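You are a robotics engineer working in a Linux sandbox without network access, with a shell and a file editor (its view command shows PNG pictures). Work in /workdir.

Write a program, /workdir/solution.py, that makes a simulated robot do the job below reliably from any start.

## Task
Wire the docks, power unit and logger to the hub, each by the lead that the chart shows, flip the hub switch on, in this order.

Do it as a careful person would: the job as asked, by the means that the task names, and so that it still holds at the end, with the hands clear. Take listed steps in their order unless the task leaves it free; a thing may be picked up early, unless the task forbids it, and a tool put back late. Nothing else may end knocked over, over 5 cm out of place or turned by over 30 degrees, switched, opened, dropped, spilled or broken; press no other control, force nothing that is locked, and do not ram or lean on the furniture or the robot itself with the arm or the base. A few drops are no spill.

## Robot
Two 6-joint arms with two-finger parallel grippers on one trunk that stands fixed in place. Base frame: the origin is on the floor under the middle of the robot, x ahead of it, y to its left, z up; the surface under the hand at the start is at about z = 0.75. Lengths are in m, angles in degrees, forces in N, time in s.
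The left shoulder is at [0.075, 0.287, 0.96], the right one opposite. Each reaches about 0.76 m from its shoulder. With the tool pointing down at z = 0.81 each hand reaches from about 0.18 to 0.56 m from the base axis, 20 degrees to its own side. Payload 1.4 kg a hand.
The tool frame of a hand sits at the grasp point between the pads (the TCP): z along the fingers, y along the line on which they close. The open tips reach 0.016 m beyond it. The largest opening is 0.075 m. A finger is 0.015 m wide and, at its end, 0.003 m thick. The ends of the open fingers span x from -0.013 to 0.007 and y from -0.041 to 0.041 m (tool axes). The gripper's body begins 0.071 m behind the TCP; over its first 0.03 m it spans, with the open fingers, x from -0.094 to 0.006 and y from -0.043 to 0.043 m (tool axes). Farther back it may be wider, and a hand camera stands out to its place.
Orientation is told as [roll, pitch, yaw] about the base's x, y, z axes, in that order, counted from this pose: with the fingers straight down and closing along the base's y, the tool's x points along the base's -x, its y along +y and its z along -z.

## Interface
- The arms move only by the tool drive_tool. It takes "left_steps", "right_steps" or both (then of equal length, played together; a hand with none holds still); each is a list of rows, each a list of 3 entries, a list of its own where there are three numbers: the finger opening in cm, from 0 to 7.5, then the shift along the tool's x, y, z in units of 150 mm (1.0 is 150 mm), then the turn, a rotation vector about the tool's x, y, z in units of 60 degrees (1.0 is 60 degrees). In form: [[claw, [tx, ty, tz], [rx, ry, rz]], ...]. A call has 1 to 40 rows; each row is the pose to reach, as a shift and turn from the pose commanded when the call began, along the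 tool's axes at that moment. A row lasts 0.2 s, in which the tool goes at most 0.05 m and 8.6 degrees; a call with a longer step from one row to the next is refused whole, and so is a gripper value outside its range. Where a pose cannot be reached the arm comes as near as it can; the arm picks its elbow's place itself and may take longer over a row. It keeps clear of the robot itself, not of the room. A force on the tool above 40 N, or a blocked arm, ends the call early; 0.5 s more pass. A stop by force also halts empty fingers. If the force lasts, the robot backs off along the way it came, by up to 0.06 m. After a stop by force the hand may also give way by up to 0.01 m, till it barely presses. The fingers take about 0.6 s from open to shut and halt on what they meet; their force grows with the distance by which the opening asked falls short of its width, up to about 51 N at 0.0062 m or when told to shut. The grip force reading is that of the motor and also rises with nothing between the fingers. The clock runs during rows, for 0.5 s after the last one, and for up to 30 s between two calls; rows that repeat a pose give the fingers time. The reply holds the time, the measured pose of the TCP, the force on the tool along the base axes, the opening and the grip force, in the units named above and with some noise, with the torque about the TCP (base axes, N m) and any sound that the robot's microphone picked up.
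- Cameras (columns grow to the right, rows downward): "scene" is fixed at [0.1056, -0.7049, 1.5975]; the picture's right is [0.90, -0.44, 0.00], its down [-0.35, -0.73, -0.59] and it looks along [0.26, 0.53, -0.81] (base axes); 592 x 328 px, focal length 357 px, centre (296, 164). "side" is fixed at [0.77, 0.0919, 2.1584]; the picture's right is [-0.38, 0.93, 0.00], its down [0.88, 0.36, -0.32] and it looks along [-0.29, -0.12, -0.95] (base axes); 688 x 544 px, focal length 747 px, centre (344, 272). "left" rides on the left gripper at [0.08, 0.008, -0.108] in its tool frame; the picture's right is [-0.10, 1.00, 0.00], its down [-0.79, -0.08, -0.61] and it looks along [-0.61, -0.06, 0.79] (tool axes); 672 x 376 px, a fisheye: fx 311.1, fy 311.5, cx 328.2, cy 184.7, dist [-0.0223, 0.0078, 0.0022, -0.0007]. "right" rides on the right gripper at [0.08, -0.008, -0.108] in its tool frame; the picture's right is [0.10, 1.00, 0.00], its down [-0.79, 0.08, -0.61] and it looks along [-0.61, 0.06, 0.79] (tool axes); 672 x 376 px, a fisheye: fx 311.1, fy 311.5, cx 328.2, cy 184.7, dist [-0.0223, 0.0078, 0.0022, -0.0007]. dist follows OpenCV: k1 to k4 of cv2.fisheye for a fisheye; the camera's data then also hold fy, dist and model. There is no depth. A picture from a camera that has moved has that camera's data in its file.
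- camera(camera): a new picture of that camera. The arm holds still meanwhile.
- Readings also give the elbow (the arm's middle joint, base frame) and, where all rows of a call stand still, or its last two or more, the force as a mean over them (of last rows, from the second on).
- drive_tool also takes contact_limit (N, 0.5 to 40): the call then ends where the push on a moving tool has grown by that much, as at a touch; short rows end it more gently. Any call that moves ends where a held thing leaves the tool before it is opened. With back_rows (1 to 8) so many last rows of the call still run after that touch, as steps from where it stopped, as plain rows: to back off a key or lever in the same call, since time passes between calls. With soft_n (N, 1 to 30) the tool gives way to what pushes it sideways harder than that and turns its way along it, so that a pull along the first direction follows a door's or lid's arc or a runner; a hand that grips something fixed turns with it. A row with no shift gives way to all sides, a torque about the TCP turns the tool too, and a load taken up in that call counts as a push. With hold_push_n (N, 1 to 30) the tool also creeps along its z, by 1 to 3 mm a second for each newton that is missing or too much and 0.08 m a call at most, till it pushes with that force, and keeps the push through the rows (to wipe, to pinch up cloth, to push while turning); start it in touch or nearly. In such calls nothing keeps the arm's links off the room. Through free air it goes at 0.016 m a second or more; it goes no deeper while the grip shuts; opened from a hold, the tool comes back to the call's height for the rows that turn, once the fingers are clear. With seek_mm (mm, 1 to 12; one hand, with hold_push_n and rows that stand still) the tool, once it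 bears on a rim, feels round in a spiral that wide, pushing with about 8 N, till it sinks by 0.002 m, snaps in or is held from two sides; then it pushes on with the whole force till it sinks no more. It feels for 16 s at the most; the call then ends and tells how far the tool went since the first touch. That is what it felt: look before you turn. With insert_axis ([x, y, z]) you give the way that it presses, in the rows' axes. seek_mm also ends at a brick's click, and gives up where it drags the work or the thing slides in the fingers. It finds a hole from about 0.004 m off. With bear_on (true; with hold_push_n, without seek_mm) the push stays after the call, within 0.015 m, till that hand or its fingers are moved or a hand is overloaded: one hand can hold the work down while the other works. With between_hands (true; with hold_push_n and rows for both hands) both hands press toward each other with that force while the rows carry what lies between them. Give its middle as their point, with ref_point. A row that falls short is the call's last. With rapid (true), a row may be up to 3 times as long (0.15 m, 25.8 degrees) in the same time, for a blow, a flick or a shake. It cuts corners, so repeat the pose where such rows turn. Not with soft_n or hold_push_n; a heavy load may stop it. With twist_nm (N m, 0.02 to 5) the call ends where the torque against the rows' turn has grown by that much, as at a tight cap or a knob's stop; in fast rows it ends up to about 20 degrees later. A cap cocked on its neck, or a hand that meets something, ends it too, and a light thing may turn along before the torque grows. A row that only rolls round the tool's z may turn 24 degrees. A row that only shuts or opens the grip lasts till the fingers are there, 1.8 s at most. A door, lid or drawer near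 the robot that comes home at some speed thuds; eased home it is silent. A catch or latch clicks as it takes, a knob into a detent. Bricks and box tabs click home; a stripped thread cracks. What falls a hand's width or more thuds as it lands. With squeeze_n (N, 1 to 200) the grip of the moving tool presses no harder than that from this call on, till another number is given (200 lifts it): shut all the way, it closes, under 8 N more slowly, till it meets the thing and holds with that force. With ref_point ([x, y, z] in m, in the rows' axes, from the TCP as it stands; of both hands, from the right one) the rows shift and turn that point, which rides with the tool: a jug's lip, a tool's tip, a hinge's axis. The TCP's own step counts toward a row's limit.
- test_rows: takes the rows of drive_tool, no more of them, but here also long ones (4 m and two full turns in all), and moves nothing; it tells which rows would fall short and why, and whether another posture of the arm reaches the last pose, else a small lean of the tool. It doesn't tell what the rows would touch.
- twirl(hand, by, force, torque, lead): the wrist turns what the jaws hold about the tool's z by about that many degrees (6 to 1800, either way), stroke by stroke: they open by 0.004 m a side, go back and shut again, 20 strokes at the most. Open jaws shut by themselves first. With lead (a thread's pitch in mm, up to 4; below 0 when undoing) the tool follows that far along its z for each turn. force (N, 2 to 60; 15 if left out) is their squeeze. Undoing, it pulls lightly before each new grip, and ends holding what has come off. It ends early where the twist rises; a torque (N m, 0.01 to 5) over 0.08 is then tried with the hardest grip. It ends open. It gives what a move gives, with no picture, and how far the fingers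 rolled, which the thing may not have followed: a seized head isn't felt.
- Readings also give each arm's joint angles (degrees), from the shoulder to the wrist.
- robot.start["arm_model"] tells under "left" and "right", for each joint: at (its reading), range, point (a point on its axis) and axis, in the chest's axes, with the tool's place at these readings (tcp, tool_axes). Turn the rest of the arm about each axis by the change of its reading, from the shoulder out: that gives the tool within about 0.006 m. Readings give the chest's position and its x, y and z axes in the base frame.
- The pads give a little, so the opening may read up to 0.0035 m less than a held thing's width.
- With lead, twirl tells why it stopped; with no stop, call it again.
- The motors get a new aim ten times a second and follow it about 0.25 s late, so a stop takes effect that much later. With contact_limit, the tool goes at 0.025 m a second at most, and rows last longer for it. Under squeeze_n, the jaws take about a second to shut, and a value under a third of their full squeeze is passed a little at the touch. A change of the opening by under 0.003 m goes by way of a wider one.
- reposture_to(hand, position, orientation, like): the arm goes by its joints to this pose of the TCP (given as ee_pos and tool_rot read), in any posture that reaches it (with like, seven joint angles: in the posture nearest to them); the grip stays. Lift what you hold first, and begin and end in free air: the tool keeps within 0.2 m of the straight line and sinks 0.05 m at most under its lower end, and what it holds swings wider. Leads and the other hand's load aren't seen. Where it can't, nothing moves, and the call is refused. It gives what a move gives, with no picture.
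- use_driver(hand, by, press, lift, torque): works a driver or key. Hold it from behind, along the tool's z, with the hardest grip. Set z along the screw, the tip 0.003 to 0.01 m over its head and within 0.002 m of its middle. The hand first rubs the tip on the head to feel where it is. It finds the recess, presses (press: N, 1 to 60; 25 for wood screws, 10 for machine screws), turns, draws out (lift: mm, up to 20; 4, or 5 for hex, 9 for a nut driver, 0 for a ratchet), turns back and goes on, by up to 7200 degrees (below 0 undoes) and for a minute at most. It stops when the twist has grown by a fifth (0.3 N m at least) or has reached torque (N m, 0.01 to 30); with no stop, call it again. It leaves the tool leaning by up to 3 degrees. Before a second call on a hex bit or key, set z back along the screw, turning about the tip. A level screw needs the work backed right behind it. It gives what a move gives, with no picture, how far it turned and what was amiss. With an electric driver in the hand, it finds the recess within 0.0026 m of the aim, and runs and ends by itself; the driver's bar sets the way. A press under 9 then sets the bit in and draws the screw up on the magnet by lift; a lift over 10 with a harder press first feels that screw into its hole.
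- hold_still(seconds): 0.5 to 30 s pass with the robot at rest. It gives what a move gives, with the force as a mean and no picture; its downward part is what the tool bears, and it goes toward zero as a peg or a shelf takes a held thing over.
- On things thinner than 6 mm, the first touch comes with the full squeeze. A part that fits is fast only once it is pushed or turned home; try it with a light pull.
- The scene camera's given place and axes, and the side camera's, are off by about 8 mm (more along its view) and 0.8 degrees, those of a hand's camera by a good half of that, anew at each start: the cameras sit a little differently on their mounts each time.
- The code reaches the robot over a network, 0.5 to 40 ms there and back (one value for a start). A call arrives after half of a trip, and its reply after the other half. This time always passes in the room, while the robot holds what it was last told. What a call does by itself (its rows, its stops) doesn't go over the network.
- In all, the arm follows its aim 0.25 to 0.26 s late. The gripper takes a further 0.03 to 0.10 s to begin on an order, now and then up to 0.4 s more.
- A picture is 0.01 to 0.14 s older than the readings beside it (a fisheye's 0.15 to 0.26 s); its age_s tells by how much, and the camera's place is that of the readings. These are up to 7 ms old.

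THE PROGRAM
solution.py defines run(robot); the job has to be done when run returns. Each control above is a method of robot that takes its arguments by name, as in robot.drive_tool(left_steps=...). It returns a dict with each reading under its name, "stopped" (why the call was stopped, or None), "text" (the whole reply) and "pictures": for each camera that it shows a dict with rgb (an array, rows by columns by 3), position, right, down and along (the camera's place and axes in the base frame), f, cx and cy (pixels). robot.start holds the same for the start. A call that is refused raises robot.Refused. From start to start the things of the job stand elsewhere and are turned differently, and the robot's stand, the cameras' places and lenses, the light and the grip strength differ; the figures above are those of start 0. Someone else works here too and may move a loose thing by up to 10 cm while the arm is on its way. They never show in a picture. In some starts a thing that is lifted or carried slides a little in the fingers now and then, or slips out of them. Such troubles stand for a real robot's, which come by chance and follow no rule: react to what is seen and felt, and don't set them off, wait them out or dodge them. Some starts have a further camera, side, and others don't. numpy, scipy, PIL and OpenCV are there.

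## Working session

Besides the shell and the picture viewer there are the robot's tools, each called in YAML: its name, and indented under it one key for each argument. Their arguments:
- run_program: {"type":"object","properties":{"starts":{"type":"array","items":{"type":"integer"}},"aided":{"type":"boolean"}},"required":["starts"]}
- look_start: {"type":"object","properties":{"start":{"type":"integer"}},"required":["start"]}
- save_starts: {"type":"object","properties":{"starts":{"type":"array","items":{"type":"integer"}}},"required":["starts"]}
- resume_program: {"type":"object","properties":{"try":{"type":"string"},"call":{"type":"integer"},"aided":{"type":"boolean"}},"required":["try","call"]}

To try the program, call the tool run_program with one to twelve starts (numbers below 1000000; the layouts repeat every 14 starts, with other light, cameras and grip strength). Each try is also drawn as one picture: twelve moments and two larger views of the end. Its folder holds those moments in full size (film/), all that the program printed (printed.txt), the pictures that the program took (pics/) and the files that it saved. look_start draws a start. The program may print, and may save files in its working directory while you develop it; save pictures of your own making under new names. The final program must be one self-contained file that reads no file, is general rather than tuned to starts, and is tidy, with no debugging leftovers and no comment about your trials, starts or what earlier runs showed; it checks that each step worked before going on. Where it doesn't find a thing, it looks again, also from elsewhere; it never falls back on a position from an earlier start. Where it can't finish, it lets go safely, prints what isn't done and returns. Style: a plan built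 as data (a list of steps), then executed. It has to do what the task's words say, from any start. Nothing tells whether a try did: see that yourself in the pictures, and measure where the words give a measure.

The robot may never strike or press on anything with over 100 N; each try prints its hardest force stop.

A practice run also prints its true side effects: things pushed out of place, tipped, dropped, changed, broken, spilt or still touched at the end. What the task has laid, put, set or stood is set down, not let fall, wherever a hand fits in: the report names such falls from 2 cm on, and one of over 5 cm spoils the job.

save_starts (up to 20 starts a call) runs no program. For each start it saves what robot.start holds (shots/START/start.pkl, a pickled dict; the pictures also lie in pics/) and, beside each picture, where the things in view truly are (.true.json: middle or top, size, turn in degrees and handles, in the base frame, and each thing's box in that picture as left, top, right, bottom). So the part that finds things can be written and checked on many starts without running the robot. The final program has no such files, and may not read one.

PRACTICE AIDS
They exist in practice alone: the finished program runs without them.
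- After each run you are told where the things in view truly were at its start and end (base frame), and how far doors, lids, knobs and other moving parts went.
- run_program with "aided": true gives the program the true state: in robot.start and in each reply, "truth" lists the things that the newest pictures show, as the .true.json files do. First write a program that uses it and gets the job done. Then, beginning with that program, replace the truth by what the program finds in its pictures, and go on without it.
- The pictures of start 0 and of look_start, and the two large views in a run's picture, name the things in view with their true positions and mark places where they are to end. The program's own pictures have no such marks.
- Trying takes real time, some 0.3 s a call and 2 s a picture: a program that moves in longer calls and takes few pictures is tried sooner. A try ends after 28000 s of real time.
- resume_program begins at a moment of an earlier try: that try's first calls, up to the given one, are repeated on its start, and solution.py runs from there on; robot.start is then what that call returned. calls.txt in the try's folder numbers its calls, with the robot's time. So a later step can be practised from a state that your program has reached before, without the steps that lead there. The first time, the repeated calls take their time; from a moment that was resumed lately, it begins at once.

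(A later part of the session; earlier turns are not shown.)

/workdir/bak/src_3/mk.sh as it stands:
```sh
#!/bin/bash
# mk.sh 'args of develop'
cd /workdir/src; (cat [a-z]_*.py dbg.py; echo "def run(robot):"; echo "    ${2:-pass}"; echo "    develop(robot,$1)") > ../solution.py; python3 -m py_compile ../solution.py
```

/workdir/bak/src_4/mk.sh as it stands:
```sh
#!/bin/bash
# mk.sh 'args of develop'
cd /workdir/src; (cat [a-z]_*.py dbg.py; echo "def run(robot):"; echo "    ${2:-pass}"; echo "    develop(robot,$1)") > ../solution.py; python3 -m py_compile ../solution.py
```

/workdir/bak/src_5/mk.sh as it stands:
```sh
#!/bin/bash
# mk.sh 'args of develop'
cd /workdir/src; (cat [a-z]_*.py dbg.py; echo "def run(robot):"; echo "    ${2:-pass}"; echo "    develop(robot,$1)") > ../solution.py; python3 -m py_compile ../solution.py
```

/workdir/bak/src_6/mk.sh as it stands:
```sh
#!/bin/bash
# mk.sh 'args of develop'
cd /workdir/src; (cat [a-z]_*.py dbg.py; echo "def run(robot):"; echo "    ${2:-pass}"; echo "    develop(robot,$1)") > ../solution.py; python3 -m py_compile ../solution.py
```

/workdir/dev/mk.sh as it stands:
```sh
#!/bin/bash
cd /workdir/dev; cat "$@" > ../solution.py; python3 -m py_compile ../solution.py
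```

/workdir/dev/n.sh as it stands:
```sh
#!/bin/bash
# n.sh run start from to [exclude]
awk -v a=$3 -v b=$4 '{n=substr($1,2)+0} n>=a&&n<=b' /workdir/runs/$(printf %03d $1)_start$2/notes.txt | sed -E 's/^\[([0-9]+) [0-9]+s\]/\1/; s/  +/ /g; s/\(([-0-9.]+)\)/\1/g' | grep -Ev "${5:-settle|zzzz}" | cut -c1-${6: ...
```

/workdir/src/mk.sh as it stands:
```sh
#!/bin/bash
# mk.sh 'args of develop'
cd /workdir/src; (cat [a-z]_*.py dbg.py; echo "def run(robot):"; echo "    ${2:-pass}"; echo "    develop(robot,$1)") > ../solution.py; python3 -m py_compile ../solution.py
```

```bash
cd /workdir; src/mk.sh 'steps=[0,5,7]'
```

```text
(no output)
```

run_program:
  starts: [21,19]

```text
start 21: the program ran to its end; ended at 541 s after 454 calls; force stops 0; side effects: none; picture: runs/032_start21/film.png
truly, at the start (base frame, m): red lead middle [0.452, 0.1, 0.752]; red plug middle [0.41, -0.059, 0.754], turned 166.0 degrees; red plug middle [0.491, 0.259, 0.754], turned -14.0 degrees; yellow lead middle [0.46, -0.307, 0.753]; yellow plug middle [0.45, -0.142, 0.754], turned 9.0 degrees; yellow plug middle [0.503, -0.466, 0.754], turned -171.0 degrees; green lead middle [0.313, 0.02, 0.752]; green plug middle [0.289, -0.143, 0.754], turned 171.0 degrees; green plug middle [0.338, 0.182, 0.754], turned -9.0 degrees; blue lead middle [0.348, -0.313, 0.752]; blue plug middle [0.361, -0.149, 0.754], turned -5.0 degrees; blue plug middle [0.334, -0.477, 0.754], turned 175.0 degrees; black lead middle [0.437, 0.107, 0.754]; black plug middle [0.474, -0.054, 0.755], turned -169.0 degrees; black plug middle [0.407, 0.269, 0.755], turned 9.0 degrees; white lead middle [0.463, -0.415, 0.753]
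truly, at the end (base frame, m): red lead middle [0.452, 0.1, 0.752]; red plug middle [0.41, -0.059, 0.754], turned 166.0 degrees; red plug middle [0.491, 0.259, 0.754], turned -13.0 degrees; yellow lead middle [0.46, -0.307, 0.753]; yellow plug middle [0.45, -0.142, 0.754], turned 9.0 degrees; yellow plug middle [0.503, -0.466, 0.754], turned -171.0 degrees; green lead middle [0.313, 0.02, 0.752]; green plug middle [0.289, -0.143, 0.754], turned 171.0 degrees; green plug middle [0.338, 0.182, 0.754], turned -9.0 degrees; blue lead middle [0.348, -0.313, 0.752]; blue plug middle [0.361, -0.149, 0.754], turned -5.0 degrees; blue plug middle [0.334, -0.477, 0.754], turned 175.0 degrees; black lead middle [0.567, 0.03, 0.851]; black plug middle [0.537, -0.055, 0.791], turned 105.0 degrees; black plug middle [0.559, 0.136, 0.791], turned -90.0 degrees; white lead middle [0.463, -0.415, 0.753]
seated 2 calls 454 time 935 cpu 100 MB 421

start 19: the program ran to its end; ended at 768 s after 670 calls; force stops 0; side effects: none; picture: runs/032_start19/film.png
truly, at the start (base frame, m): red lead middle [0.376, 0.118, 0.752]; red plug middle [0.377, -0.047, 0.754], turned -180.0 degrees; red plug middle [0.375, 0.282, 0.754], turned 0.0 degrees; yellow lead middle [0.269, -0.348, 0.757]; yellow plug middle [0.298, -0.185, 0.755], turned -9.0 degrees; yellow plug middle [0.246, -0.51, 0.754], turned 171.0 degrees; green lead middle [0.312, 0.112, 0.752]; green plug middle [0.32, -0.053, 0.754], turned -177.0 degrees; green plug middle [0.305, 0.276, 0.754], turned 3.0 degrees; blue lead middle [0.277, -0.234, 0.752]; blue plug middle [0.286, -0.07, 0.754], turned -3.0 degrees; blue plug middle [0.266, -0.398, 0.754], turned 177.0 degrees; black lead middle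 [0.402, 0.026, 0.753]; black plug middle [0.376, -0.137, 0.755], turned 171.0 degrees; black plug middle [0.429, 0.189, 0.755], turned -9.0 degrees; white lead middle [0.41, -0.383, 0.753]
truly, at the end (base frame, m): red lead middle [0.373, 0.107, 0.752]; red plug middle [0.359, -0.057, 0.754], turned 173.0 degrees; red plug middle [0.374, 0.271, 0.754], turned 2.0 degrees; yellow lead middle [0.269, -0.348, 0.757]; yellow plug middle [0.298, -0.185, 0.755], turned -9.0 degrees; yellow plug middle [0.246, -0.51, 0.754], turned 171.0 degrees; green lead middle [0.312, 0.112, 0.752]; green plug middle [0.32, -0.053, 0.754], turned -177.0 degrees; green plug middle [0.305, 0.276, 0.754], turned 3.0 degrees; blue lead middle [0.277, -0.234, 0.752]; blue plug middle [0.286, -0.07, 0.754], turned -3.0 degrees; blue plug middle [0.266, -0.398, 0.754], turned 177.0 degrees; black lead middle [0.5, 0.058, 0.821]; black plug middle [0.51, 0.135, 0.791], turned 91.0 degrees; black plug middle [0.487, -0.055, 0.791], turned 1.0 degrees; white lead middle [0.41, -0.383, 0.753]
seated 2 calls 670 time 1459 cpu 147 MB 425
```

```bash
cd /workdir/dev; python3 sm.py 32 a 2>&1 | cut -c1-260 | head -40; grep -E "TROUBLE|STUCK|FAILED|no plan|lay |press|wiggle|home|rocked|relaxed" ../runs/032_start19/notes.txt | cut -c1-200
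```

```text
032_start19
   black POWER@63 siG[turned 95]NDsiGO[noroom 146][noroom 166]NDsiGO[noroom 220][gap 250][noroom 275][noroom 290]DsiGOph!h
   black POWER@365 siGpwpwpwpwpw[miss 530]pwpwpwpw!h
   switch@643 kSk
032_start21
   black POWER@63 siiGHp!h
   black power unit@139 siiiiisiisiiiiisiisiiiiissii[lost 251] STUCK 
   black power unit*@252 UG<pop 274>Oph!h
   black power unit@305 siiiisiisiisiGHp!h
   switch@427 kSk
[95 184s] TROUBLE the black plug has turned in the fingers
[97 193s] no plan 60 0 {(0, 'right'): (inf), (1, 'right'): (inf), (2, 'right'): (inf)}
[97 193s] lay down [-137.8   47.6   12.6] yaw -176.9 dip 1.1 roll -0.0 -0.5
[136 265s] lay out [-61.3 281.2   0. ] [-140.   279.9    0. ] -3.0 [ 0.3  -0.91  0.27]
[146 299s] TROUBLE there is no room on the plug for the other hand
[166 355s] TROUBLE there is no room on the plug for the other hand
[177 378s] no plan 65 0 {(0, 'right'): (inf), (1, 'right'): (inf), (2, 'right'): (inf)}
[177 378s] lay down [-96.7 118.2  19.8] yaw -171.7 dip -28.7 roll 0.3 1.2
[210 449s] lay out [-105.1  375.4    0. ] [-140.   279.9    0. ] -3.2 [ 0.48 -0.82  0.31]
[220 484s] TROUBLE there is no room on the plug for the other hand
[250 560s] TROUBLE the fingers are 0.0 mm apart, which does not fit the plug
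[275 618s] TROUBLE there is no room on the plug for the other hand
[290 657s] TROUBLE there is no room on the plug for the other hand
[292 659s] lay down [-164.9  -91.7   17.2] yaw 171.6 dip -0.9 roll 0.0 -0.5
[327 714s] lay out [ -5.4 169.1   0. ] [-140.    98.6    0. ] -1.4 [ 0.84 -0.54  0.03]
[352 784s] press [-3.  -0.  -5.7] False [-3.0, -3.0, 6.3]
[354 785s] home 10 [-4.4  0.6 -9.1] False [-2.8, -1.9, 10.6]
[356 787s] home 14 [ -5.4   0.3 -14.9] True [-0.6, -1.7, 14.8]
[410 897s] press [ 0.  -0.6  0.4] False [-1.4, -1.4, 9.5]
[412 908s] wiggle [-0.1 -0.8 -1.5] False [-1.5, 0.7, 9.3]
[414 910s] relaxed -0.9
[432 953s] press [-0.4  0.3 -0.6] False [-0.3, -1.9, 6.2]
[436 971s] wiggle [-0.4 -0.1 -1.5] False [0.7, -1.8, 6.9]
[438 972s] relaxed -0.3
[461 1024s] press [ 1.1 -0.1  1.6] False [-2.2, 1.9, 9.1]
[465 1036s] wiggle [ 0.8 -0.9  1.7] False [0.3, -1.7, 8.4]
[467 1038s] relaxed -3.3
[487 1079s] press [ 1.  -1.7  2.2] False [-1.5, 1.5, 7.6]
[491 1098s] wiggle [ 1.9 -0.1  2. ] False [0.1, -0.1, 7.3]
[493 1100s] relaxed -3.9
[518 1149s] press [-0.3  2.8  4.3] False [-1.1, -0.4, 9.2]
[522 1169s] wiggle [ 1.  -1.   1.2] False [0.9, -2.5, 6.4]
[524 1171s] relaxed -3.1
[530 1181s] TROUBLE the black plug did not go into the socket POWER
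[551 1226s] press [-0.4 -0.3 -0.6] False [-3.3, 1.8, 7.5]
[553 1235s] wiggle [-0.2 -0.2 -1.4] False [-3.1, 0.0, 10.8]
[555 1238s] relaxed -1.0
[573 1275s] press [ 0.3 -1.   1.8] False [0.0, -0.4, 5.5]
[577 1289s] wiggle [1.7 0.4 0.9] False [-0.4, -1.9, 7.4]
[579 1290s] relaxed -3.1
[602 1339s] press [ 1.  -0.4 -0.6] False [-0.9, 0.6, 5.8]
[606 1350s] wiggle [ 1.1 -0.5 -1.5] False [0.6, -0.8, 8.3]
[608 1352s] relaxed -0.6
[628 1402s] press [-0.9 -0.2 -1. ] False [-3.5, 0.0, 10.2]
[632 1420s] wiggle [-1.2 -0.1 -2.9] False [-2.9, 1.3, 8.6]
[634 1422s] home 10 [-1.1  0.1 -5.8] True [-5.0, 2.0, 14.1]
```

```bash
cd /workdir/dev; ./n.sh 032 19 63 300 'travel|settle|way out' 250 | head -90
```

```text
awk: fatal: cannot open file `/workdir/runs/026_start19/notes.txt' for reading: No such file or directory
```

```bash
cd /workdir/dev; cat ms.py gl.py pp.py; ls ../runs/032_start19/show | head -100 | tr '\n' ' '
```

```text
# ms.py run start:n ... : 'missed' crops, raw
from lib import *
ims=[]
for a in sys.argv[2:]:
    s,n=a.split(':')
    for f in sorted(glob.glob(f'/workdir/runs/{int(sys.argv[1]):03d}_start{s}/show/{int(n):04d}_*.pkl')):
        views,name,pose,guess=pickle.load(open(f,'rb'))
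        for data,cam,depth,behind,args in views:
            pic=Picture(data); pic.pose=Pose(*cam); S=Pose(*args[2])@args[1]; d=norm(S-pic.pose.p); half=int(10/d); sc=147/half
            c=np.rint(pic.project(S+0.012*Z)).astype(int); off=c-half
            im=cv2.warpAffine(pic.rgb[...,::-1],np.float32([[sc,0,(-off[0]+.5)*sc-.5],[0,sc,(-off[1]+.5)*sc-.5]]),(294,294),flags=cv2.INTER_CUBIC)
            im=np.clip(255*(im/np.percentile(im,99))**0.7,0,255).astype(np.uint8)[::-1,::-1].copy()
            cv2.putText(im,a,(2,14),0,0.5,(0,255,255),1); ims.append(im)
sheet(ims,6)
# gl.py run start:n ... : glances (the last one at or before n), cropped and enlarged
import sys,glob,cv2,numpy as np,os
ims=[]
for a in sys.argv[2:]:
    s,n=a.split(':')
    fs=[f for f in sorted(glob.glob(f'/workdir/runs/{int(sys.argv[1]):03d}_start{s}/glance/*.png')) if int(os.path.basename(f)[:4])<=int(n)]
    im=cv2.imread(fs[-1]); im=np.clip(255*(im/255.)**0.75,0,255).astype(np.uint8)
    im=cv2.resize(im[20:320,130:500],None,fx=1.6,fy=1.6,interpolation=cv2.INTER_CUBIC); cv2.putText(im,s+':'+os.path.basename(fs[-1])[:-4],(2,14),0,0.5,(0,255,255),1); ims.append(im)
while len(ims)%3: ims.append(0*ims[0])
cv2.imwrite('/workdir/view/a.png',np.vstack([np.hstack(ims[k:k+3]) for k in range(0,len(ims),3)]))
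# pp.py run start:lo-hi ... : hand pictures in these ranges
import sys,glob,cv2,numpy as np,pickle
ims=[]
for a in sys.argv[2:]:
    s,rg=a.split(':'); lo,hi=(map(int,rg.split('-')) if '-' in rg else (int(rg),)*2)
    with open(f'/workdir/runs/{int(sys.argv[1]):03d}_start{s}/log.pkl','rb') as f:
        while True:
            try: n,name,arg,r=pickle.load(f)
            except EOFError: break
            if n>hi: break
            if name=='camera' and lo<=n and arg['camera']!='scene':
                im=r['pictures'][arg['camera']]['rgb'][...,::-1]; im=np.clip(255*(im/255.)**0.7,0,255).astype(np.uint8); im=np.ascontiguousarray(im[:,40:632]); cv2.putText(im,f"{s}:{n} {arg['camera']}",(2,14),0,0.5,(0,255,255),1); ims.append(im)
while len(ims)%3: ims.append(0*ims[0])
cv2.imwrite('/workdir/view/a.png',np.vstack([np.hstack(ims[k:k+3]) for k in range(0,len(ims),3)]))
0069_001_inspect.pkl 0069_001_inspect.png 0074_002_pregrasp.pkl 0074_002_pregrasp.png 0095_003_measure.pkl 0095_003_measure.png 0120_004_inspect.pkl 0120_004_inspect.png 0127_005_pregrasp.pkl 0127_005_pregrasp.png 0146_006_measure.pkl 0146_006_measure.png 0155_007_measure.pkl 0155_007_measure.png 0160_008_measure.pkl 0160_008_measure.png 0166_009_measure.pkl 0166_009_measure.png 0177_010_measure.pkl 0177_010_measure.png 0196_011_inspect.pkl 0196_011_inspect.png 0201_012_pregrasp.pkl 0201_012_pregrasp.png 0220_013_measure.pkl 0220_013_measure.png 0229_014_measure.pkl 0229_014_measure.png 0236_015_measure.pkl 0236_015_measure.png 0242_016_measure.pkl 0242_016_measure.png 0262_017_measure.pkl 0262_017_measure.png 0267_018_measure.pkl 0267_018_measure.png 0275_019_measure.pkl 0275_019_measure.png 0284_020_measure.pkl 0284_020_measure.png 0290_021_measure.pkl 0290_021_measure.png 0313_022_inspect.pkl 0313_022_inspect.png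 0318_023_pregrasp.pkl 0318_023_pregrasp.png 0342_024_measure.pkl 0342_024_measure.png 0373_025_inspect.pkl 0373_025_inspect.png 0380_026_pregrasp.pkl 0380_026_pregrasp.png 0400_027_measure.pkl 0400_027_measure.png 0416_028_missed.pkl 0416_028_missed.png 0422_029_measure.pkl 0422_029_measure.png 0440_030_missed.pkl 0440_030_missed.png 0449_031_measure.pkl 0449_031_measure.png 0469_032_missed.pkl 0469_032_missed.png 0475_033_measure.pkl 0475_033_measure.png 0495_034_missed.pkl 0495_034_missed.png 0506_035_measure.pkl 0506_035_measure.png 0526_036_missed.pkl 0526_036_missed.png 0541_037_measure.pkl 0541_037_measure.png 0557_038_missed.pkl 0557_038_missed.png 0563_039_measure.pkl 0563_039_measure.png 0581_040_missed.pkl 0581_040_missed.png 0590_041_measure.pkl 0590_041_measure.png 0610_042_missed.pkl 0610_042_missed.png 0616_043_measure.pkl 0616_043_measure.png 
```

```bash
cd /workdir/dev; cat n.sh; awk -F'[][ ]' '$2>=63 && $2<=300' ../runs/032_start19/notes.txt | grep -vE 'travel|settle|way out' | cut -c1-250 | head -80
```

```text
#!/bin/bash
# n.sh run start from to [exclude]
awk -v a=$3 -v b=$4 '{n=substr($1,2)+0} n>=a&&n<=b' /workdir/runs/$(printf %03d $1)_start$2/notes.txt | sed -E 's/^\[([0-9]+) [0-9]+s\]/\1/; s/  +/ /g; s/\(([-0-9.]+)\)/\1/g' | grep -Ev "${5:-settle|zzzz}" | cut -c1-${6:-190}
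[63 120s] ===== 5 wire black
[63 120s] ----- black barrel POWER False
[66 124s] search black [-160.    0.    0.] (49, 0.86) [(61, [-114.0, 3.0, 6.0]), (42, [-50.0, 146.0, 107.0]), (35, [-62.0, 323.0, 6.0]), (28, [86.0, 235.0, 5.0])]
[69 129s] inspect barrel [-113.3    4.1    5.6] yaw 173.3 dip 0.6 roll 0.0 [193] [[0.93, 0.65], [0.96, 0.65]] (101, 0.87)
[69 132s] plan right 0 6.9 start 0.9 seat 2.0 twist 0 156 7 0
[74 141s] pregrasp [-113.5    4.1    5.6] yaw 172.8 dip 0.3 roll 0.0 [0.92 0.62] grip slant 58.0 [ -0.  -0. -17.] 27.2 roll -11.0
[83 149s] at grasp [0.2 0.2 0.1]mm [ 0.1 -0.2  0.2]deg
[84 150s] gap 10.0
[86 155s] plan right 0 2.2 start 0.3 seat 1.9 twist -2 144 0 0
[90 172s] watch -3.0 twist 143 [-0.22 -0.96 -0.15] 0.5
[95 184s] measure right 10.0 [ 0.4 -0.1 -0.1] [-0.2  7.5  0.3] slant 66.0 [48, 31, 29, 29, -3] [[-0.33, 0.71], [0.0, 0.35]] [(63, 0.64), (11, 0.26)]
[95 184s] aim [0.0004, 0.0008] None None refit [-0.1 -0.1  0. ] off [-3.5  0.2 11.1]
[95 184s] TROUBLE the black plug has turned in the fingers
[97 193s] no plan 60 0 {(0, 'right'): (inf), (1, 'right'): (inf), (2, 'right'): (inf)}
[97 193s] lay down [-137.8   47.6   12.6] yaw -176.9 dip 1.1 roll -0.0 -0.5
[113 226s] search black [-137.9   37.     0. ] (42, 0.95) [(57, [-141.0, 52.0, 65.0]), (50, [-128.0, 84.0, 5.0]), (42, [-110.0, 247.0, 5.0]), (42, [-51.0, 350.0, 6.0])]
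[120 239s] inspect barrel [-139.7   51.8   10.6] yaw 161.2 dip -4.6 roll -0.1 [171] [[0.9, 0.68], [0.91, 0.62]] (65, 0.73)
[120 243s] plan right 1 6.0 start 1.0 seat 0.8 twist 0 27 10 1 ('right', ((123), (1), (3.0)), ((45), (2), (-23.0)), (0.1), (1.4), (0.6))
[127 255s] pregrasp [-139.3   49.7    5.8] yaw 161.0 dip -0.9 roll -0.1 [0.47 0.64] grip slant 123.0 [ 0. -0.  3.] 25.7 roll 0.0
[133 260s] at grasp [-1.9 -0.4 -2.3]mm [-0.4  0.4 -0. ]deg
[134 262s] gap 9.6
[136 265s] lay out [-61.3 281.2   0. ] [-140.   279.9    0. ] -3.0 [ 0.3  -0.91  0.27]
[140 279s] plan right 1 9.2 start 4.0 seat 0.8 twist 0 1 4 1 ('right', ((0), 0, (-13.0)), ((45), (2), (-23.0)), (0.1), (1.7), (0.6))
[146 298s] measure right 9.6 [ 12.9   0.3 -15.5] [0.3 1.2 0.4] slant 124.0 [-5, 20] [[0.21, 0.36], [-1.0, 0.19]] [(0, 0.0), (16, 0.24)]
[146 299s] handover [inf inf inf inf inf inf inf inf inf inf inf inf inf inf inf inf inf inf] 4
[146 299s] TROUBLE there is no room on the plug for the other hand
[148 302s] watch -4.6 twist -70 [ 0.92  0.19 -0.34] 1.1
[155 315s] measure right 9.6 [-9.5  0.6 17.3] [-0.1  3.2 -0.2] slant 127.0 [79, 91, 84, 88, 55] [[0.3, 0.4], [0.86, 0.44]] [(0, 0.0), (31, 0.26)]
[155 315s] watch -4.9 twist -70 [ 0.6  -0.75 -0.27] 0.0
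[160 328s] measure right 9.6 [-6.7  0.5  3.5] [-1.3 43.8 -1.6] slant 168.0 [94, 106, 122, 129, 98] [[0.36, 0.59], [-0.93, 0.52]] [(0, 0.0), (48, 0.43)]
[160 331s] plan right 1 9.5 start 0.1 seat 2.7 twist -70 2 24 1 ('right', ((0), 0, (-13.0)), ((58), (2), (-29.0)), (1.5), (1.4), (1.8))
[166 354s] measure right 9.6 [ 0.3 -0.4 -1.8] [0.2 1.3 0.6] slant 169.0 [82, 74] [[0.56, 0.56], [-0.76, 0.4]] [(23, 0.79), (24, 0.27)]
[166 355s] handover [inf inf inf inf inf inf inf inf inf inf inf inf inf inf inf inf inf inf] 1
[166 355s] TROUBLE there is no room on the plug for the other hand
[168 358s] watch -1.5 twist -72 [-0.25 -0.96 -0.12] 0.0
[177 374s] measure right 9.6 [-0.1  0.1 -0.2] [ 1.8 -1.6  0.4] slant 168.0 [73, 59, 59, 59, 39] [[0.65, 0.64], [-0.17, 0.33]] [(23, 0.79), (16, 0.52)]
[177 378s] no plan 65 0 {(0, 'right'): (inf), (1, 'right'): (inf), (2, 'right'): (inf)}
[177 378s] lay down [-96.7 118.2  19.8] yaw -171.7 dip -28.7 roll 0.3 1.2
[191 413s] search black [-93.6 107.5   0. ] (32, 0.89) [(58, [-96.0, 144.0, 6.0]), (41, [-109.0, 215.0, 5.0]), (40, [-174.0, 443.0, 6.0]), (37, [54.0, 232.0, 5.0])]
[196 421s] inspect barrel [-97.2 133.8   8.1] yaw -178.2 dip 1.8 roll -0.1 [194] [[0.92, 0.69], [0.96, 0.68]] (96, 0.91)
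[196 425s] plan right 1 7.8 start 2.4 seat 1.0 twist 0 19 17 1 ('right', ((123), (1), (1.0)), ((45), (2), (-25.0)), (0.1), (1.4), (0.8))
[201 436s] pregrasp [-96.5 133.7   6.3] yaw -178.3 dip 1.9 roll -0.2 [0.27 0.65] grip slant 123.0 [ 0. -0.  1.] 17.7 roll 0.0
[207 444s] at grasp [-1.1 -1.2 -2.4]mm [-0.2  0.1 -0.2]deg
[208 446s] gap 9.8
[210 449s] lay out [-105.1  375.4    0. ] [-140.   279.9    0. ] -3.2 [ 0.48 -0.82  0.31]
[214 463s] plan right 1 7.9 start 2.3 seat 1.0 twist 0 9 6 1 ('right', ((0), 0, (-13.0)), ((45), (2), (-25.0)), (0.1), (1.6), (0.8))
[220 484s] measure right 9.6 [ 10.2   0.4 -13.5] [0.1 0.6 0.2] slant 124.0 [15, 22] [[0.15, 0.41], [-0.79, 0.24]] [(0, 0.0), (13, 0.22)]
[220 484s] handover [inf inf inf inf inf inf inf inf inf inf inf inf inf inf inf inf inf inf] 3
[220 484s] TROUBLE there is no room on the plug for the other hand
[222 488s] watch -4.8 twist -47 [ 0.54 -0.77 -0.34] 0.0
[229 502s] measure right 9.6 [-0.4 -0.4 -3.7] [-1.5 42.5 -2.1] slant 166.0 [48, 37, 47, 50, 31] [[0.34, 0.65], [-0.8, 0.57]] [(0, 0.0), (34, 0.34)]
[229 502s] watch -3.4 twist -47 [ 0.99  0.07 -0.16] 0.0
[236 519s] measure right 9.6 [-4.9  1.  10. ] [-1.  27.5 -1.4] slant 151.0 [91, 86, 116, 129, 87] [[0.68, 0.76], [0.88, 0.49]] [(0, 0.0), (15, 0.27)]
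[236 521s] plan right 1 6.4 start 0.4 seat 1.8 twist -47 1 6 1 ('right', ((0), 0, (-13.0)), ((58), (2), (-27.0)), (0.0), (1.2), (1.0))
[242 543s] measure right 9.6 [ 0.5 -0.7 -0.8] [ 1.4 -0.3  1.2] slant 151.0 [59, 48] [[0.93, 0.74], [-0.35, 0.34]] [(0, 0.0), (19, 0.32)]
[242 543s] handover [inf 6.  4.4 4.6 inf inf inf inf inf inf inf inf inf inf inf inf inf inf] 2
[250 560s] TROUBLE the fingers are 0.0 mm apart, which does not fit the plug
[255 567s] watch -5.6 twist -28 [ 0.85  0.16 -0.49] 0.0
[262 579s] measure right 9.6 [-3.8 -0.3  4.2] [ -4.  -31.   -2.3] slant 120.0 [84, 73, 103, 104, 71] [[0.58, 0.49], [0.58, 0.45]] [(0, 0.0), (22, 0.31)]
[262 579s] watch -5.0 twist -28 [ 0.52 -0.83 -0.21] 0.0
[267 595s] measure right 9.6 [-0.3 -0.4 -0.6] [ -3.7 -30.   -2.1] slant 121.0 [148, 134, 185, 205, 151] [[0.55, 0.51], [-0.26, 0.45]] [(0, 0.0), (32, 0.32)]
[267 597s] plan right 1 10.8 start 0.4 seat 2.7 twist -28 23 37 1 ('right', ((0), 0, (-13.0)), ((58), (2), (-29.0)), (2.9), (1.1), (1.8))
[275 618s] measure right 9.6 [  8.7  -0.9 -15.2] [ 2.  -0.6  1.4] slant 120.0 [52, 71] [[0.49, 0.55], [-0.06, 0.16]] [(0, 0.0), (12, 0.2)]
[275 618s] handover [inf inf inf inf inf inf inf inf inf inf inf inf inf inf inf inf inf inf] 1
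[275 618s] TROUBLE there is no room on the plug for the other hand
[277 621s] watch -5.4 twist -71 [ 0.54 -0.8  -0.25] 0.0
[284 633s] measure right 9.6 [ 0.8  0.3 -0.5] [0.3 1.1 0.5] slant 121.0 [112, 100, 95, 97, 53] [[0.47, 0.52], [0.99, 0.28]] [(0, 0.0), (32, 0.27)]
[284 637s] plan right 2 13.9 start 0.3 seat 0.8 twist -71 13 52 2 ('right', ((0), 0, (-13.0)), ((123), (3), (3.0)), (1.4), (4.2), (0.9)) ('left', ((123), (3), (3.0)), ((45), (2), (-23.0)), (0.1), (1.4), (0.6))
[290 656s] measure right 9.6 [-1.3  0.1 -1.8] [1.2 0.6 2. ] slant 122.0 [47, 41] [[-0.92, 0.44], [0.77, 0.38]] [(100, 0.96), (20, 0.2)]
[290 657s] handover [inf inf inf inf inf inf inf inf inf inf inf inf inf inf inf inf inf inf] 17
[290 657s] TROUBLE there is no room on the plug for the other hand
[292 659s] lay down [-164.9  -91.7   17.2] yaw 171.6 dip -0.9 roll 0.0 -0.5
```

```bash
cd /workdir/dev; python3 ms.py 32 19:95 19:146 19:155 19:160 19:166 19:220 19:229 19:236 19:400 19:416 19:469 19:526
```

```text
(no output)
```

View /workdir/view/a.png

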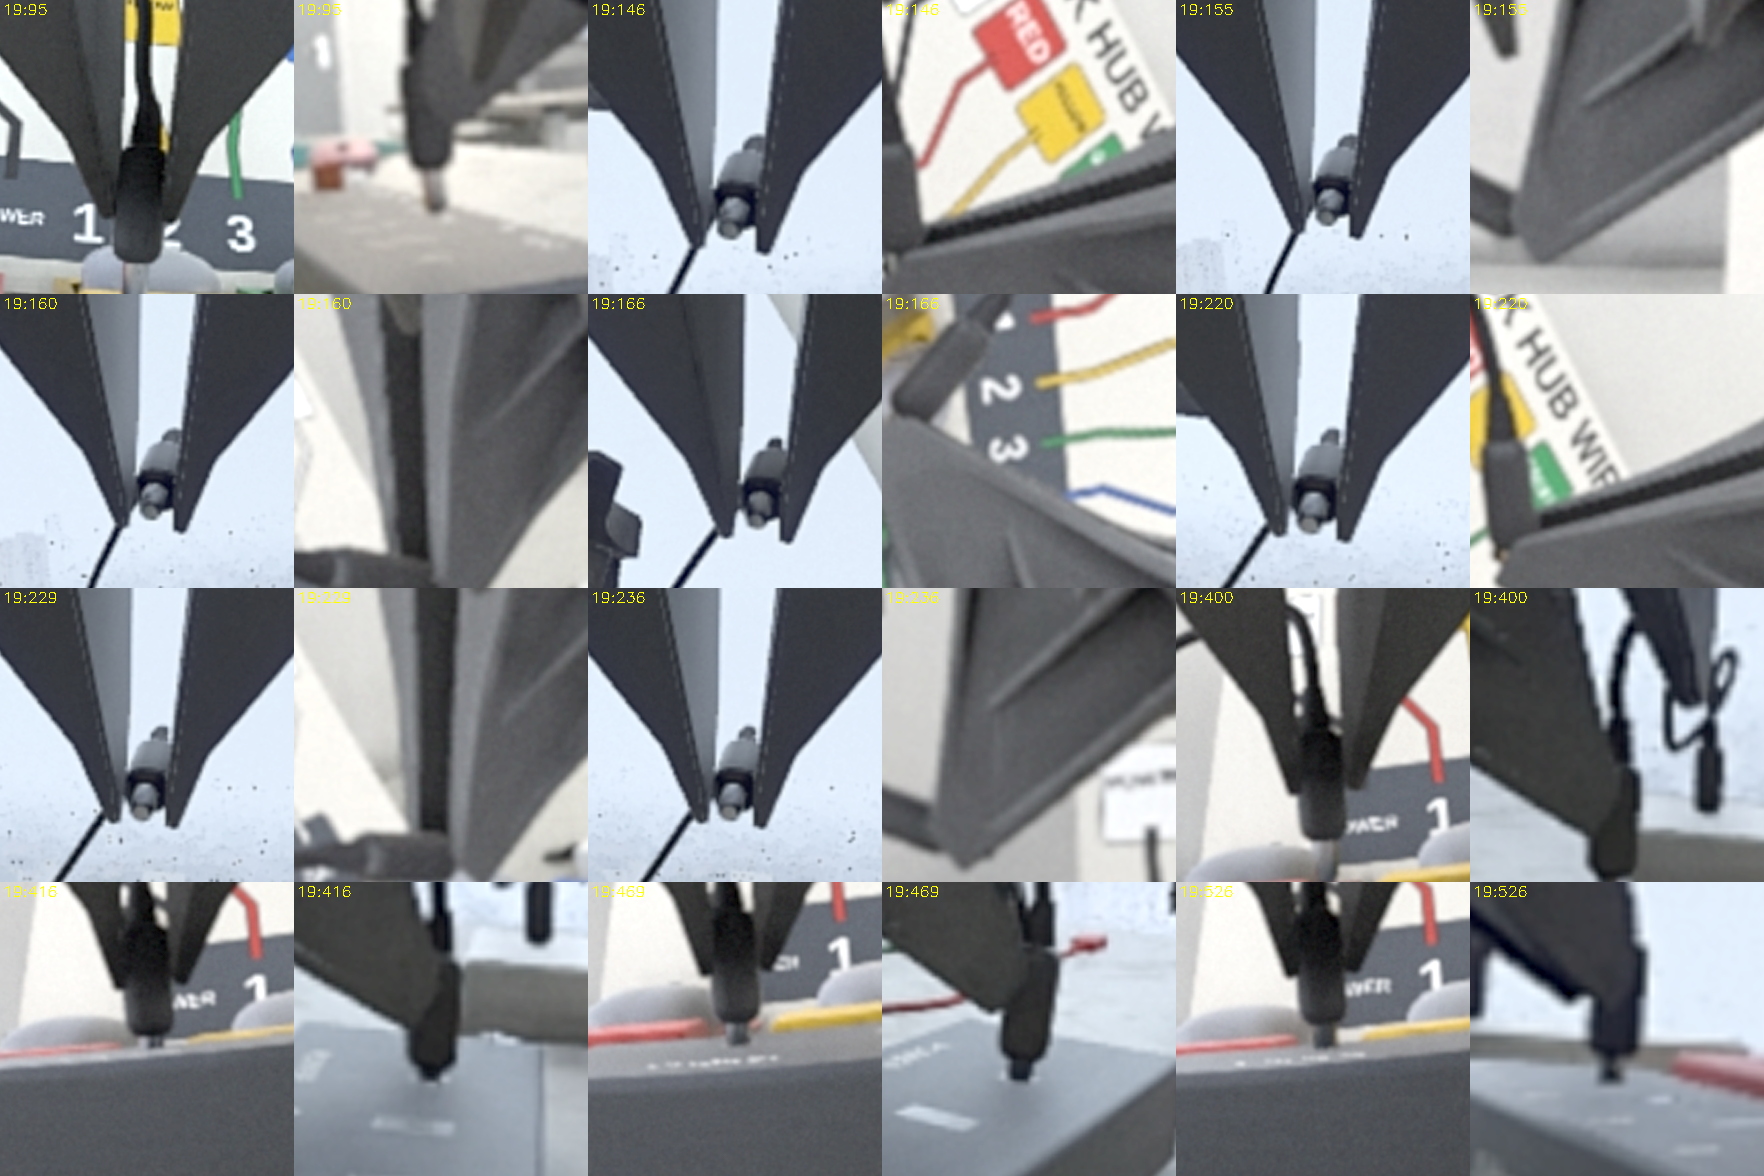

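```bash
cd /workdir/dev; ./n.sh 32 19 0 63 'travel|settle|way out' 200 | tail -26;  ./n.sh 32 19 385 640 'travel|settle|way out|relaxed' 200
```

```text
0 ===== 0 calibrate
7 left (122, 0.83) [-34. 72.2 2.1]mm [-1.6 -0.9 0.1]deg
10 left (122, 0.8) [ 5.9 -3.8 5.3]mm [-0.8 -0.6 -0. ]deg
13 left (44, 0.31) [0. 0. 0.]mm [0. 0. 0.]deg
16 left (29, 0.26) [0. 0. 0.]mm [0. 0. 0.]deg
19 left (27, 0.28) [0. 0. 0.]mm [0. 0. 0.]deg
22 left (49, 0.4) [0. 0. 0.]mm [0. 0. 0.]deg
25 left (45, 0.35) [0. 0. 0.]mm [0. 0. 0.]deg
31 tips [0.7 5.5 5.1 4. ]
31 left 4 [ 3.7 0. -0.6] [-0.6 0.4 0.2 0.6 -1.1 2.1 -2.3 -1.4 0.8] [-24.6 73.1 -1.9]
36 right (135, 0.89) [ 5. -5.8 8.5]mm [ 1.7 3.4 -3.3]deg
39 right (123, 0.89) [2.3 3.1 0.5]mm [0.1 0.2 0.2]deg
42 right (105, 0.77) [-0.7 -0.8 -0.4]mm [-0. 0. -0.1]deg
45 right (80, 0.72) [ 0.2 -0.8 -0.6]mm [-0. -0.1 -0. ]deg
48 right (87, 0.9) [-0.3 -0.1 -0.3]mm [ 0. -0. 0.1]deg
51 right (77, 0.61) [-0.7 -0.2 -0.9]mm [0.2 0.1 0. ]deg
54 right (91, 0.76) [0. 1.1 0.4]mm [0. 0. 0.1]deg
60 tips [-1. -2.6 -0.8 -2.5]
60 right 9 [-1.8 5.4 0.7] [ 0.1 -0.2 0.2 -0.7 0.4 -1.1 2.7 -2.2 2.4] [-19.1 65.6 -2.5]
63 ===== 5 wire black
63 ----- black barrel POWER False
388 at grasp [ 2.6 -1.8 8.4]mm [-1.4 -0.1 0.1]deg
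389 gap 10.0
391 plan left 0 2.5 start 0.3 seat 2.2 twist -13 104 0 0
395 watch -4.6 twist 103 [-0.04 0.98 -0.21] 0.0
400 measure left 10.0 [-1.4 0.6 2. ] [-0.2 0. 0.3] slant 60.0 [77, 65, 59, 60, 48] [[-0.55, 0.67], [0.58, 0.65]] [(18, 0.25), (51, 0.85)]
400 aim [0.0004, 0.0008] None None refit [-1.5 0.2 0.5] off [ 0.4 1.9 13.3]
410 press [ 0. -0.6 0.4] False [-1.4, -1.4, 9.5]
412 wiggle [-0.1 -0.8 -1.5] False [-1.5, 0.7, 9.3]
422 measure left 10.0 [ 0.1 0.2 -1.5] [-0.5 -0.9 0.9] slant 59.0 [59, 45, 43, 41, 28] [[-0.27, 0.65], [0.78, 0.65]] [(9, 0.23), (50, 0.83)]
422 aim [0.0004, 0.0008] None None refit [-1.2 0.2 0. ] off [-1.2 -2. 1.1]
432 press [-0.4 0.3 -0.6] False [-0.3, -1.9, 6.2]
436 wiggle [-0.4 -0.1 -1.5] False [0.7, -1.8, 6.9]
444 watch -3.1 twist 103 [-0.37 0.89 -0.25] 0.5
449 measure left 10.0 [-0.2 -0.1 0.5] [ 0.5 -3.6 -0.7] slant 55.0 [67, 55, 49, 50, 34] [[-0.26, 0.6], [0.69, 0.63]] [(6, 0.17), (46, 0.85)]
449 aim [0.0004, 0.0008] None None refit [-0.8 0.1 0.3] off [ 1.4 -1.1 1.4]
461 press [ 1.1 -0.1 1.6] False [-2.2, 1.9, 9.1]
465 wiggle [ 0.8 -0.9 1.7] False [0.3, -1.7, 8.4]
475 measure left 10.0 [-0.5 -0.1 0.6] [ 0.3 0.5 -0.5] slant 56.0 [94, 83, 77, 77, 59] [[-0.12, 0.62], [0.79, 0.67]] [(23, 0.24), (45, 0.83)]
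475 aim [0.0004, 0.0008] None None refit [-0.9 0.1 0.3] off [ 1.2 -2.4 4.4]
487 press [ 1. -1.7 2.2] False [-1.5, 1.5, 7.6]
491 wiggle [ 1.9 -0.1 2. ] False [0.1, -0.1, 7.3]
499 watch -1.9 twist 99 [ 0.38 0.92 -0.06] 0.0
506 measure left 10.0 [-0.7 -0.1 1.4] [ 0. 2.2 -0. ] slant 58.0 [61, 50, 44, 44, 37] [[-0.21, 0.65], [0.68, 0.68]] [(16, 0.18), (28, 0.57)]
506 aim [0.0004, 0.0008] None None refit [-0.4 0.3 -0. ] off [ 2.3 -1.5 4.1]
518 press [-0.3 2.8 4.3] False [-1.1, -0.4, 9.2]
522 wiggle [ 1. -1. 1.2] False [0.9, -2.5, 6.4]
530 TROUBLE the black plug did not go into the socket POWER
532 plan left 0 5.7 start 1.3 seat 4.3 twist 100 115 1 0
536 watch -5.2 twist 114 [-0.13 0.96 -0.25] 0.0
541 measure left 10.0 [ 0.4 -0.2 -1.1] [ 0.1 -0.9 -0.2] slant 57.0 [86, 73, 71, 68, 58] [[-0.32, 0.66], [0.63, 0.7]] [(19, 0.21), (36, 0.82)]
541 aim [0.0004, 0.0008] None None refit [-1. 0.4 -0.5] off [-1.8 0.7 11.4]
551 press [-0.4 -0.3 -0.6] False [-3.3, 1.8, 7.5]
553 wiggle [-0.2 -0.2 -1.4] False [-3.1, 0.0, 10.8]
563 measure left 10.0 [-0.3 0.1 0.5] [ 0. -2.9 -0.1] slant 54.0 [77, 65, 59, 59, 43] [[-0.53, 0.69], [0.75, 0.67]] [(14, 0.19), (36, 0.82)]
563 aim [0.0004, 0.0008] None None refit [-0.5 0.3 0.1] off [ 1. -2.1 2.3]
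573 press [ 0.3 -1. 1.8] False [0.0, -0.4, 5.5]
577 wiggle [1.7 0.4 0.9] False [-0.4, -1.9, 7.4]
585 watch -3.4 twist 107 [ 0.09 0.92 -0.39] 0.1
590 measure left 10.0 [-0.3 -0.1 0.8] [-0.3 3.1 0.4] slant 57.0 [84, 72, 65, 65, 51] [[-0.38, 0.68], [0.81, 0.65]] [(26, 0.22), (60, 0.95)]
590 aim [0.0004, 0.0008] None None refit [-0.7 0.2 -0.4] off [-3.9 6.4 13.1]
602 press [ 1. -0.4 -0.6] False [-0.9, 0.6, 5.8]
606 wiggle [ 1.1 -0.5 -1.5] False [0.6, -0.8, 8.3]
616 measure left 10.0 [ 0.7 0.2 -1.4] [ 0.1 0.9 -0.1] slant 58.0 [52, 40, 37, 37, 21] [[-0.56, 0.7], [0.09, 0.64]] [(15, 0.22), (57, 0.92)]
616 aim [0.0004, 0.0008] None None refit [-0.8 0.3 0. ] off [-0.6 -0.5 3.2]
628 press [-0.9 -0.2 -1. ] False [-3.5, 0.0, 10.2]
632 wiggle [-1.2 -0.1 -2.9] False [-2.9, 1.3, 8.6]
634 robot: heard: snap
634 home 10 [-1.1 0.1 -5.8] True [-5.0, 2.0, 14.1]
```

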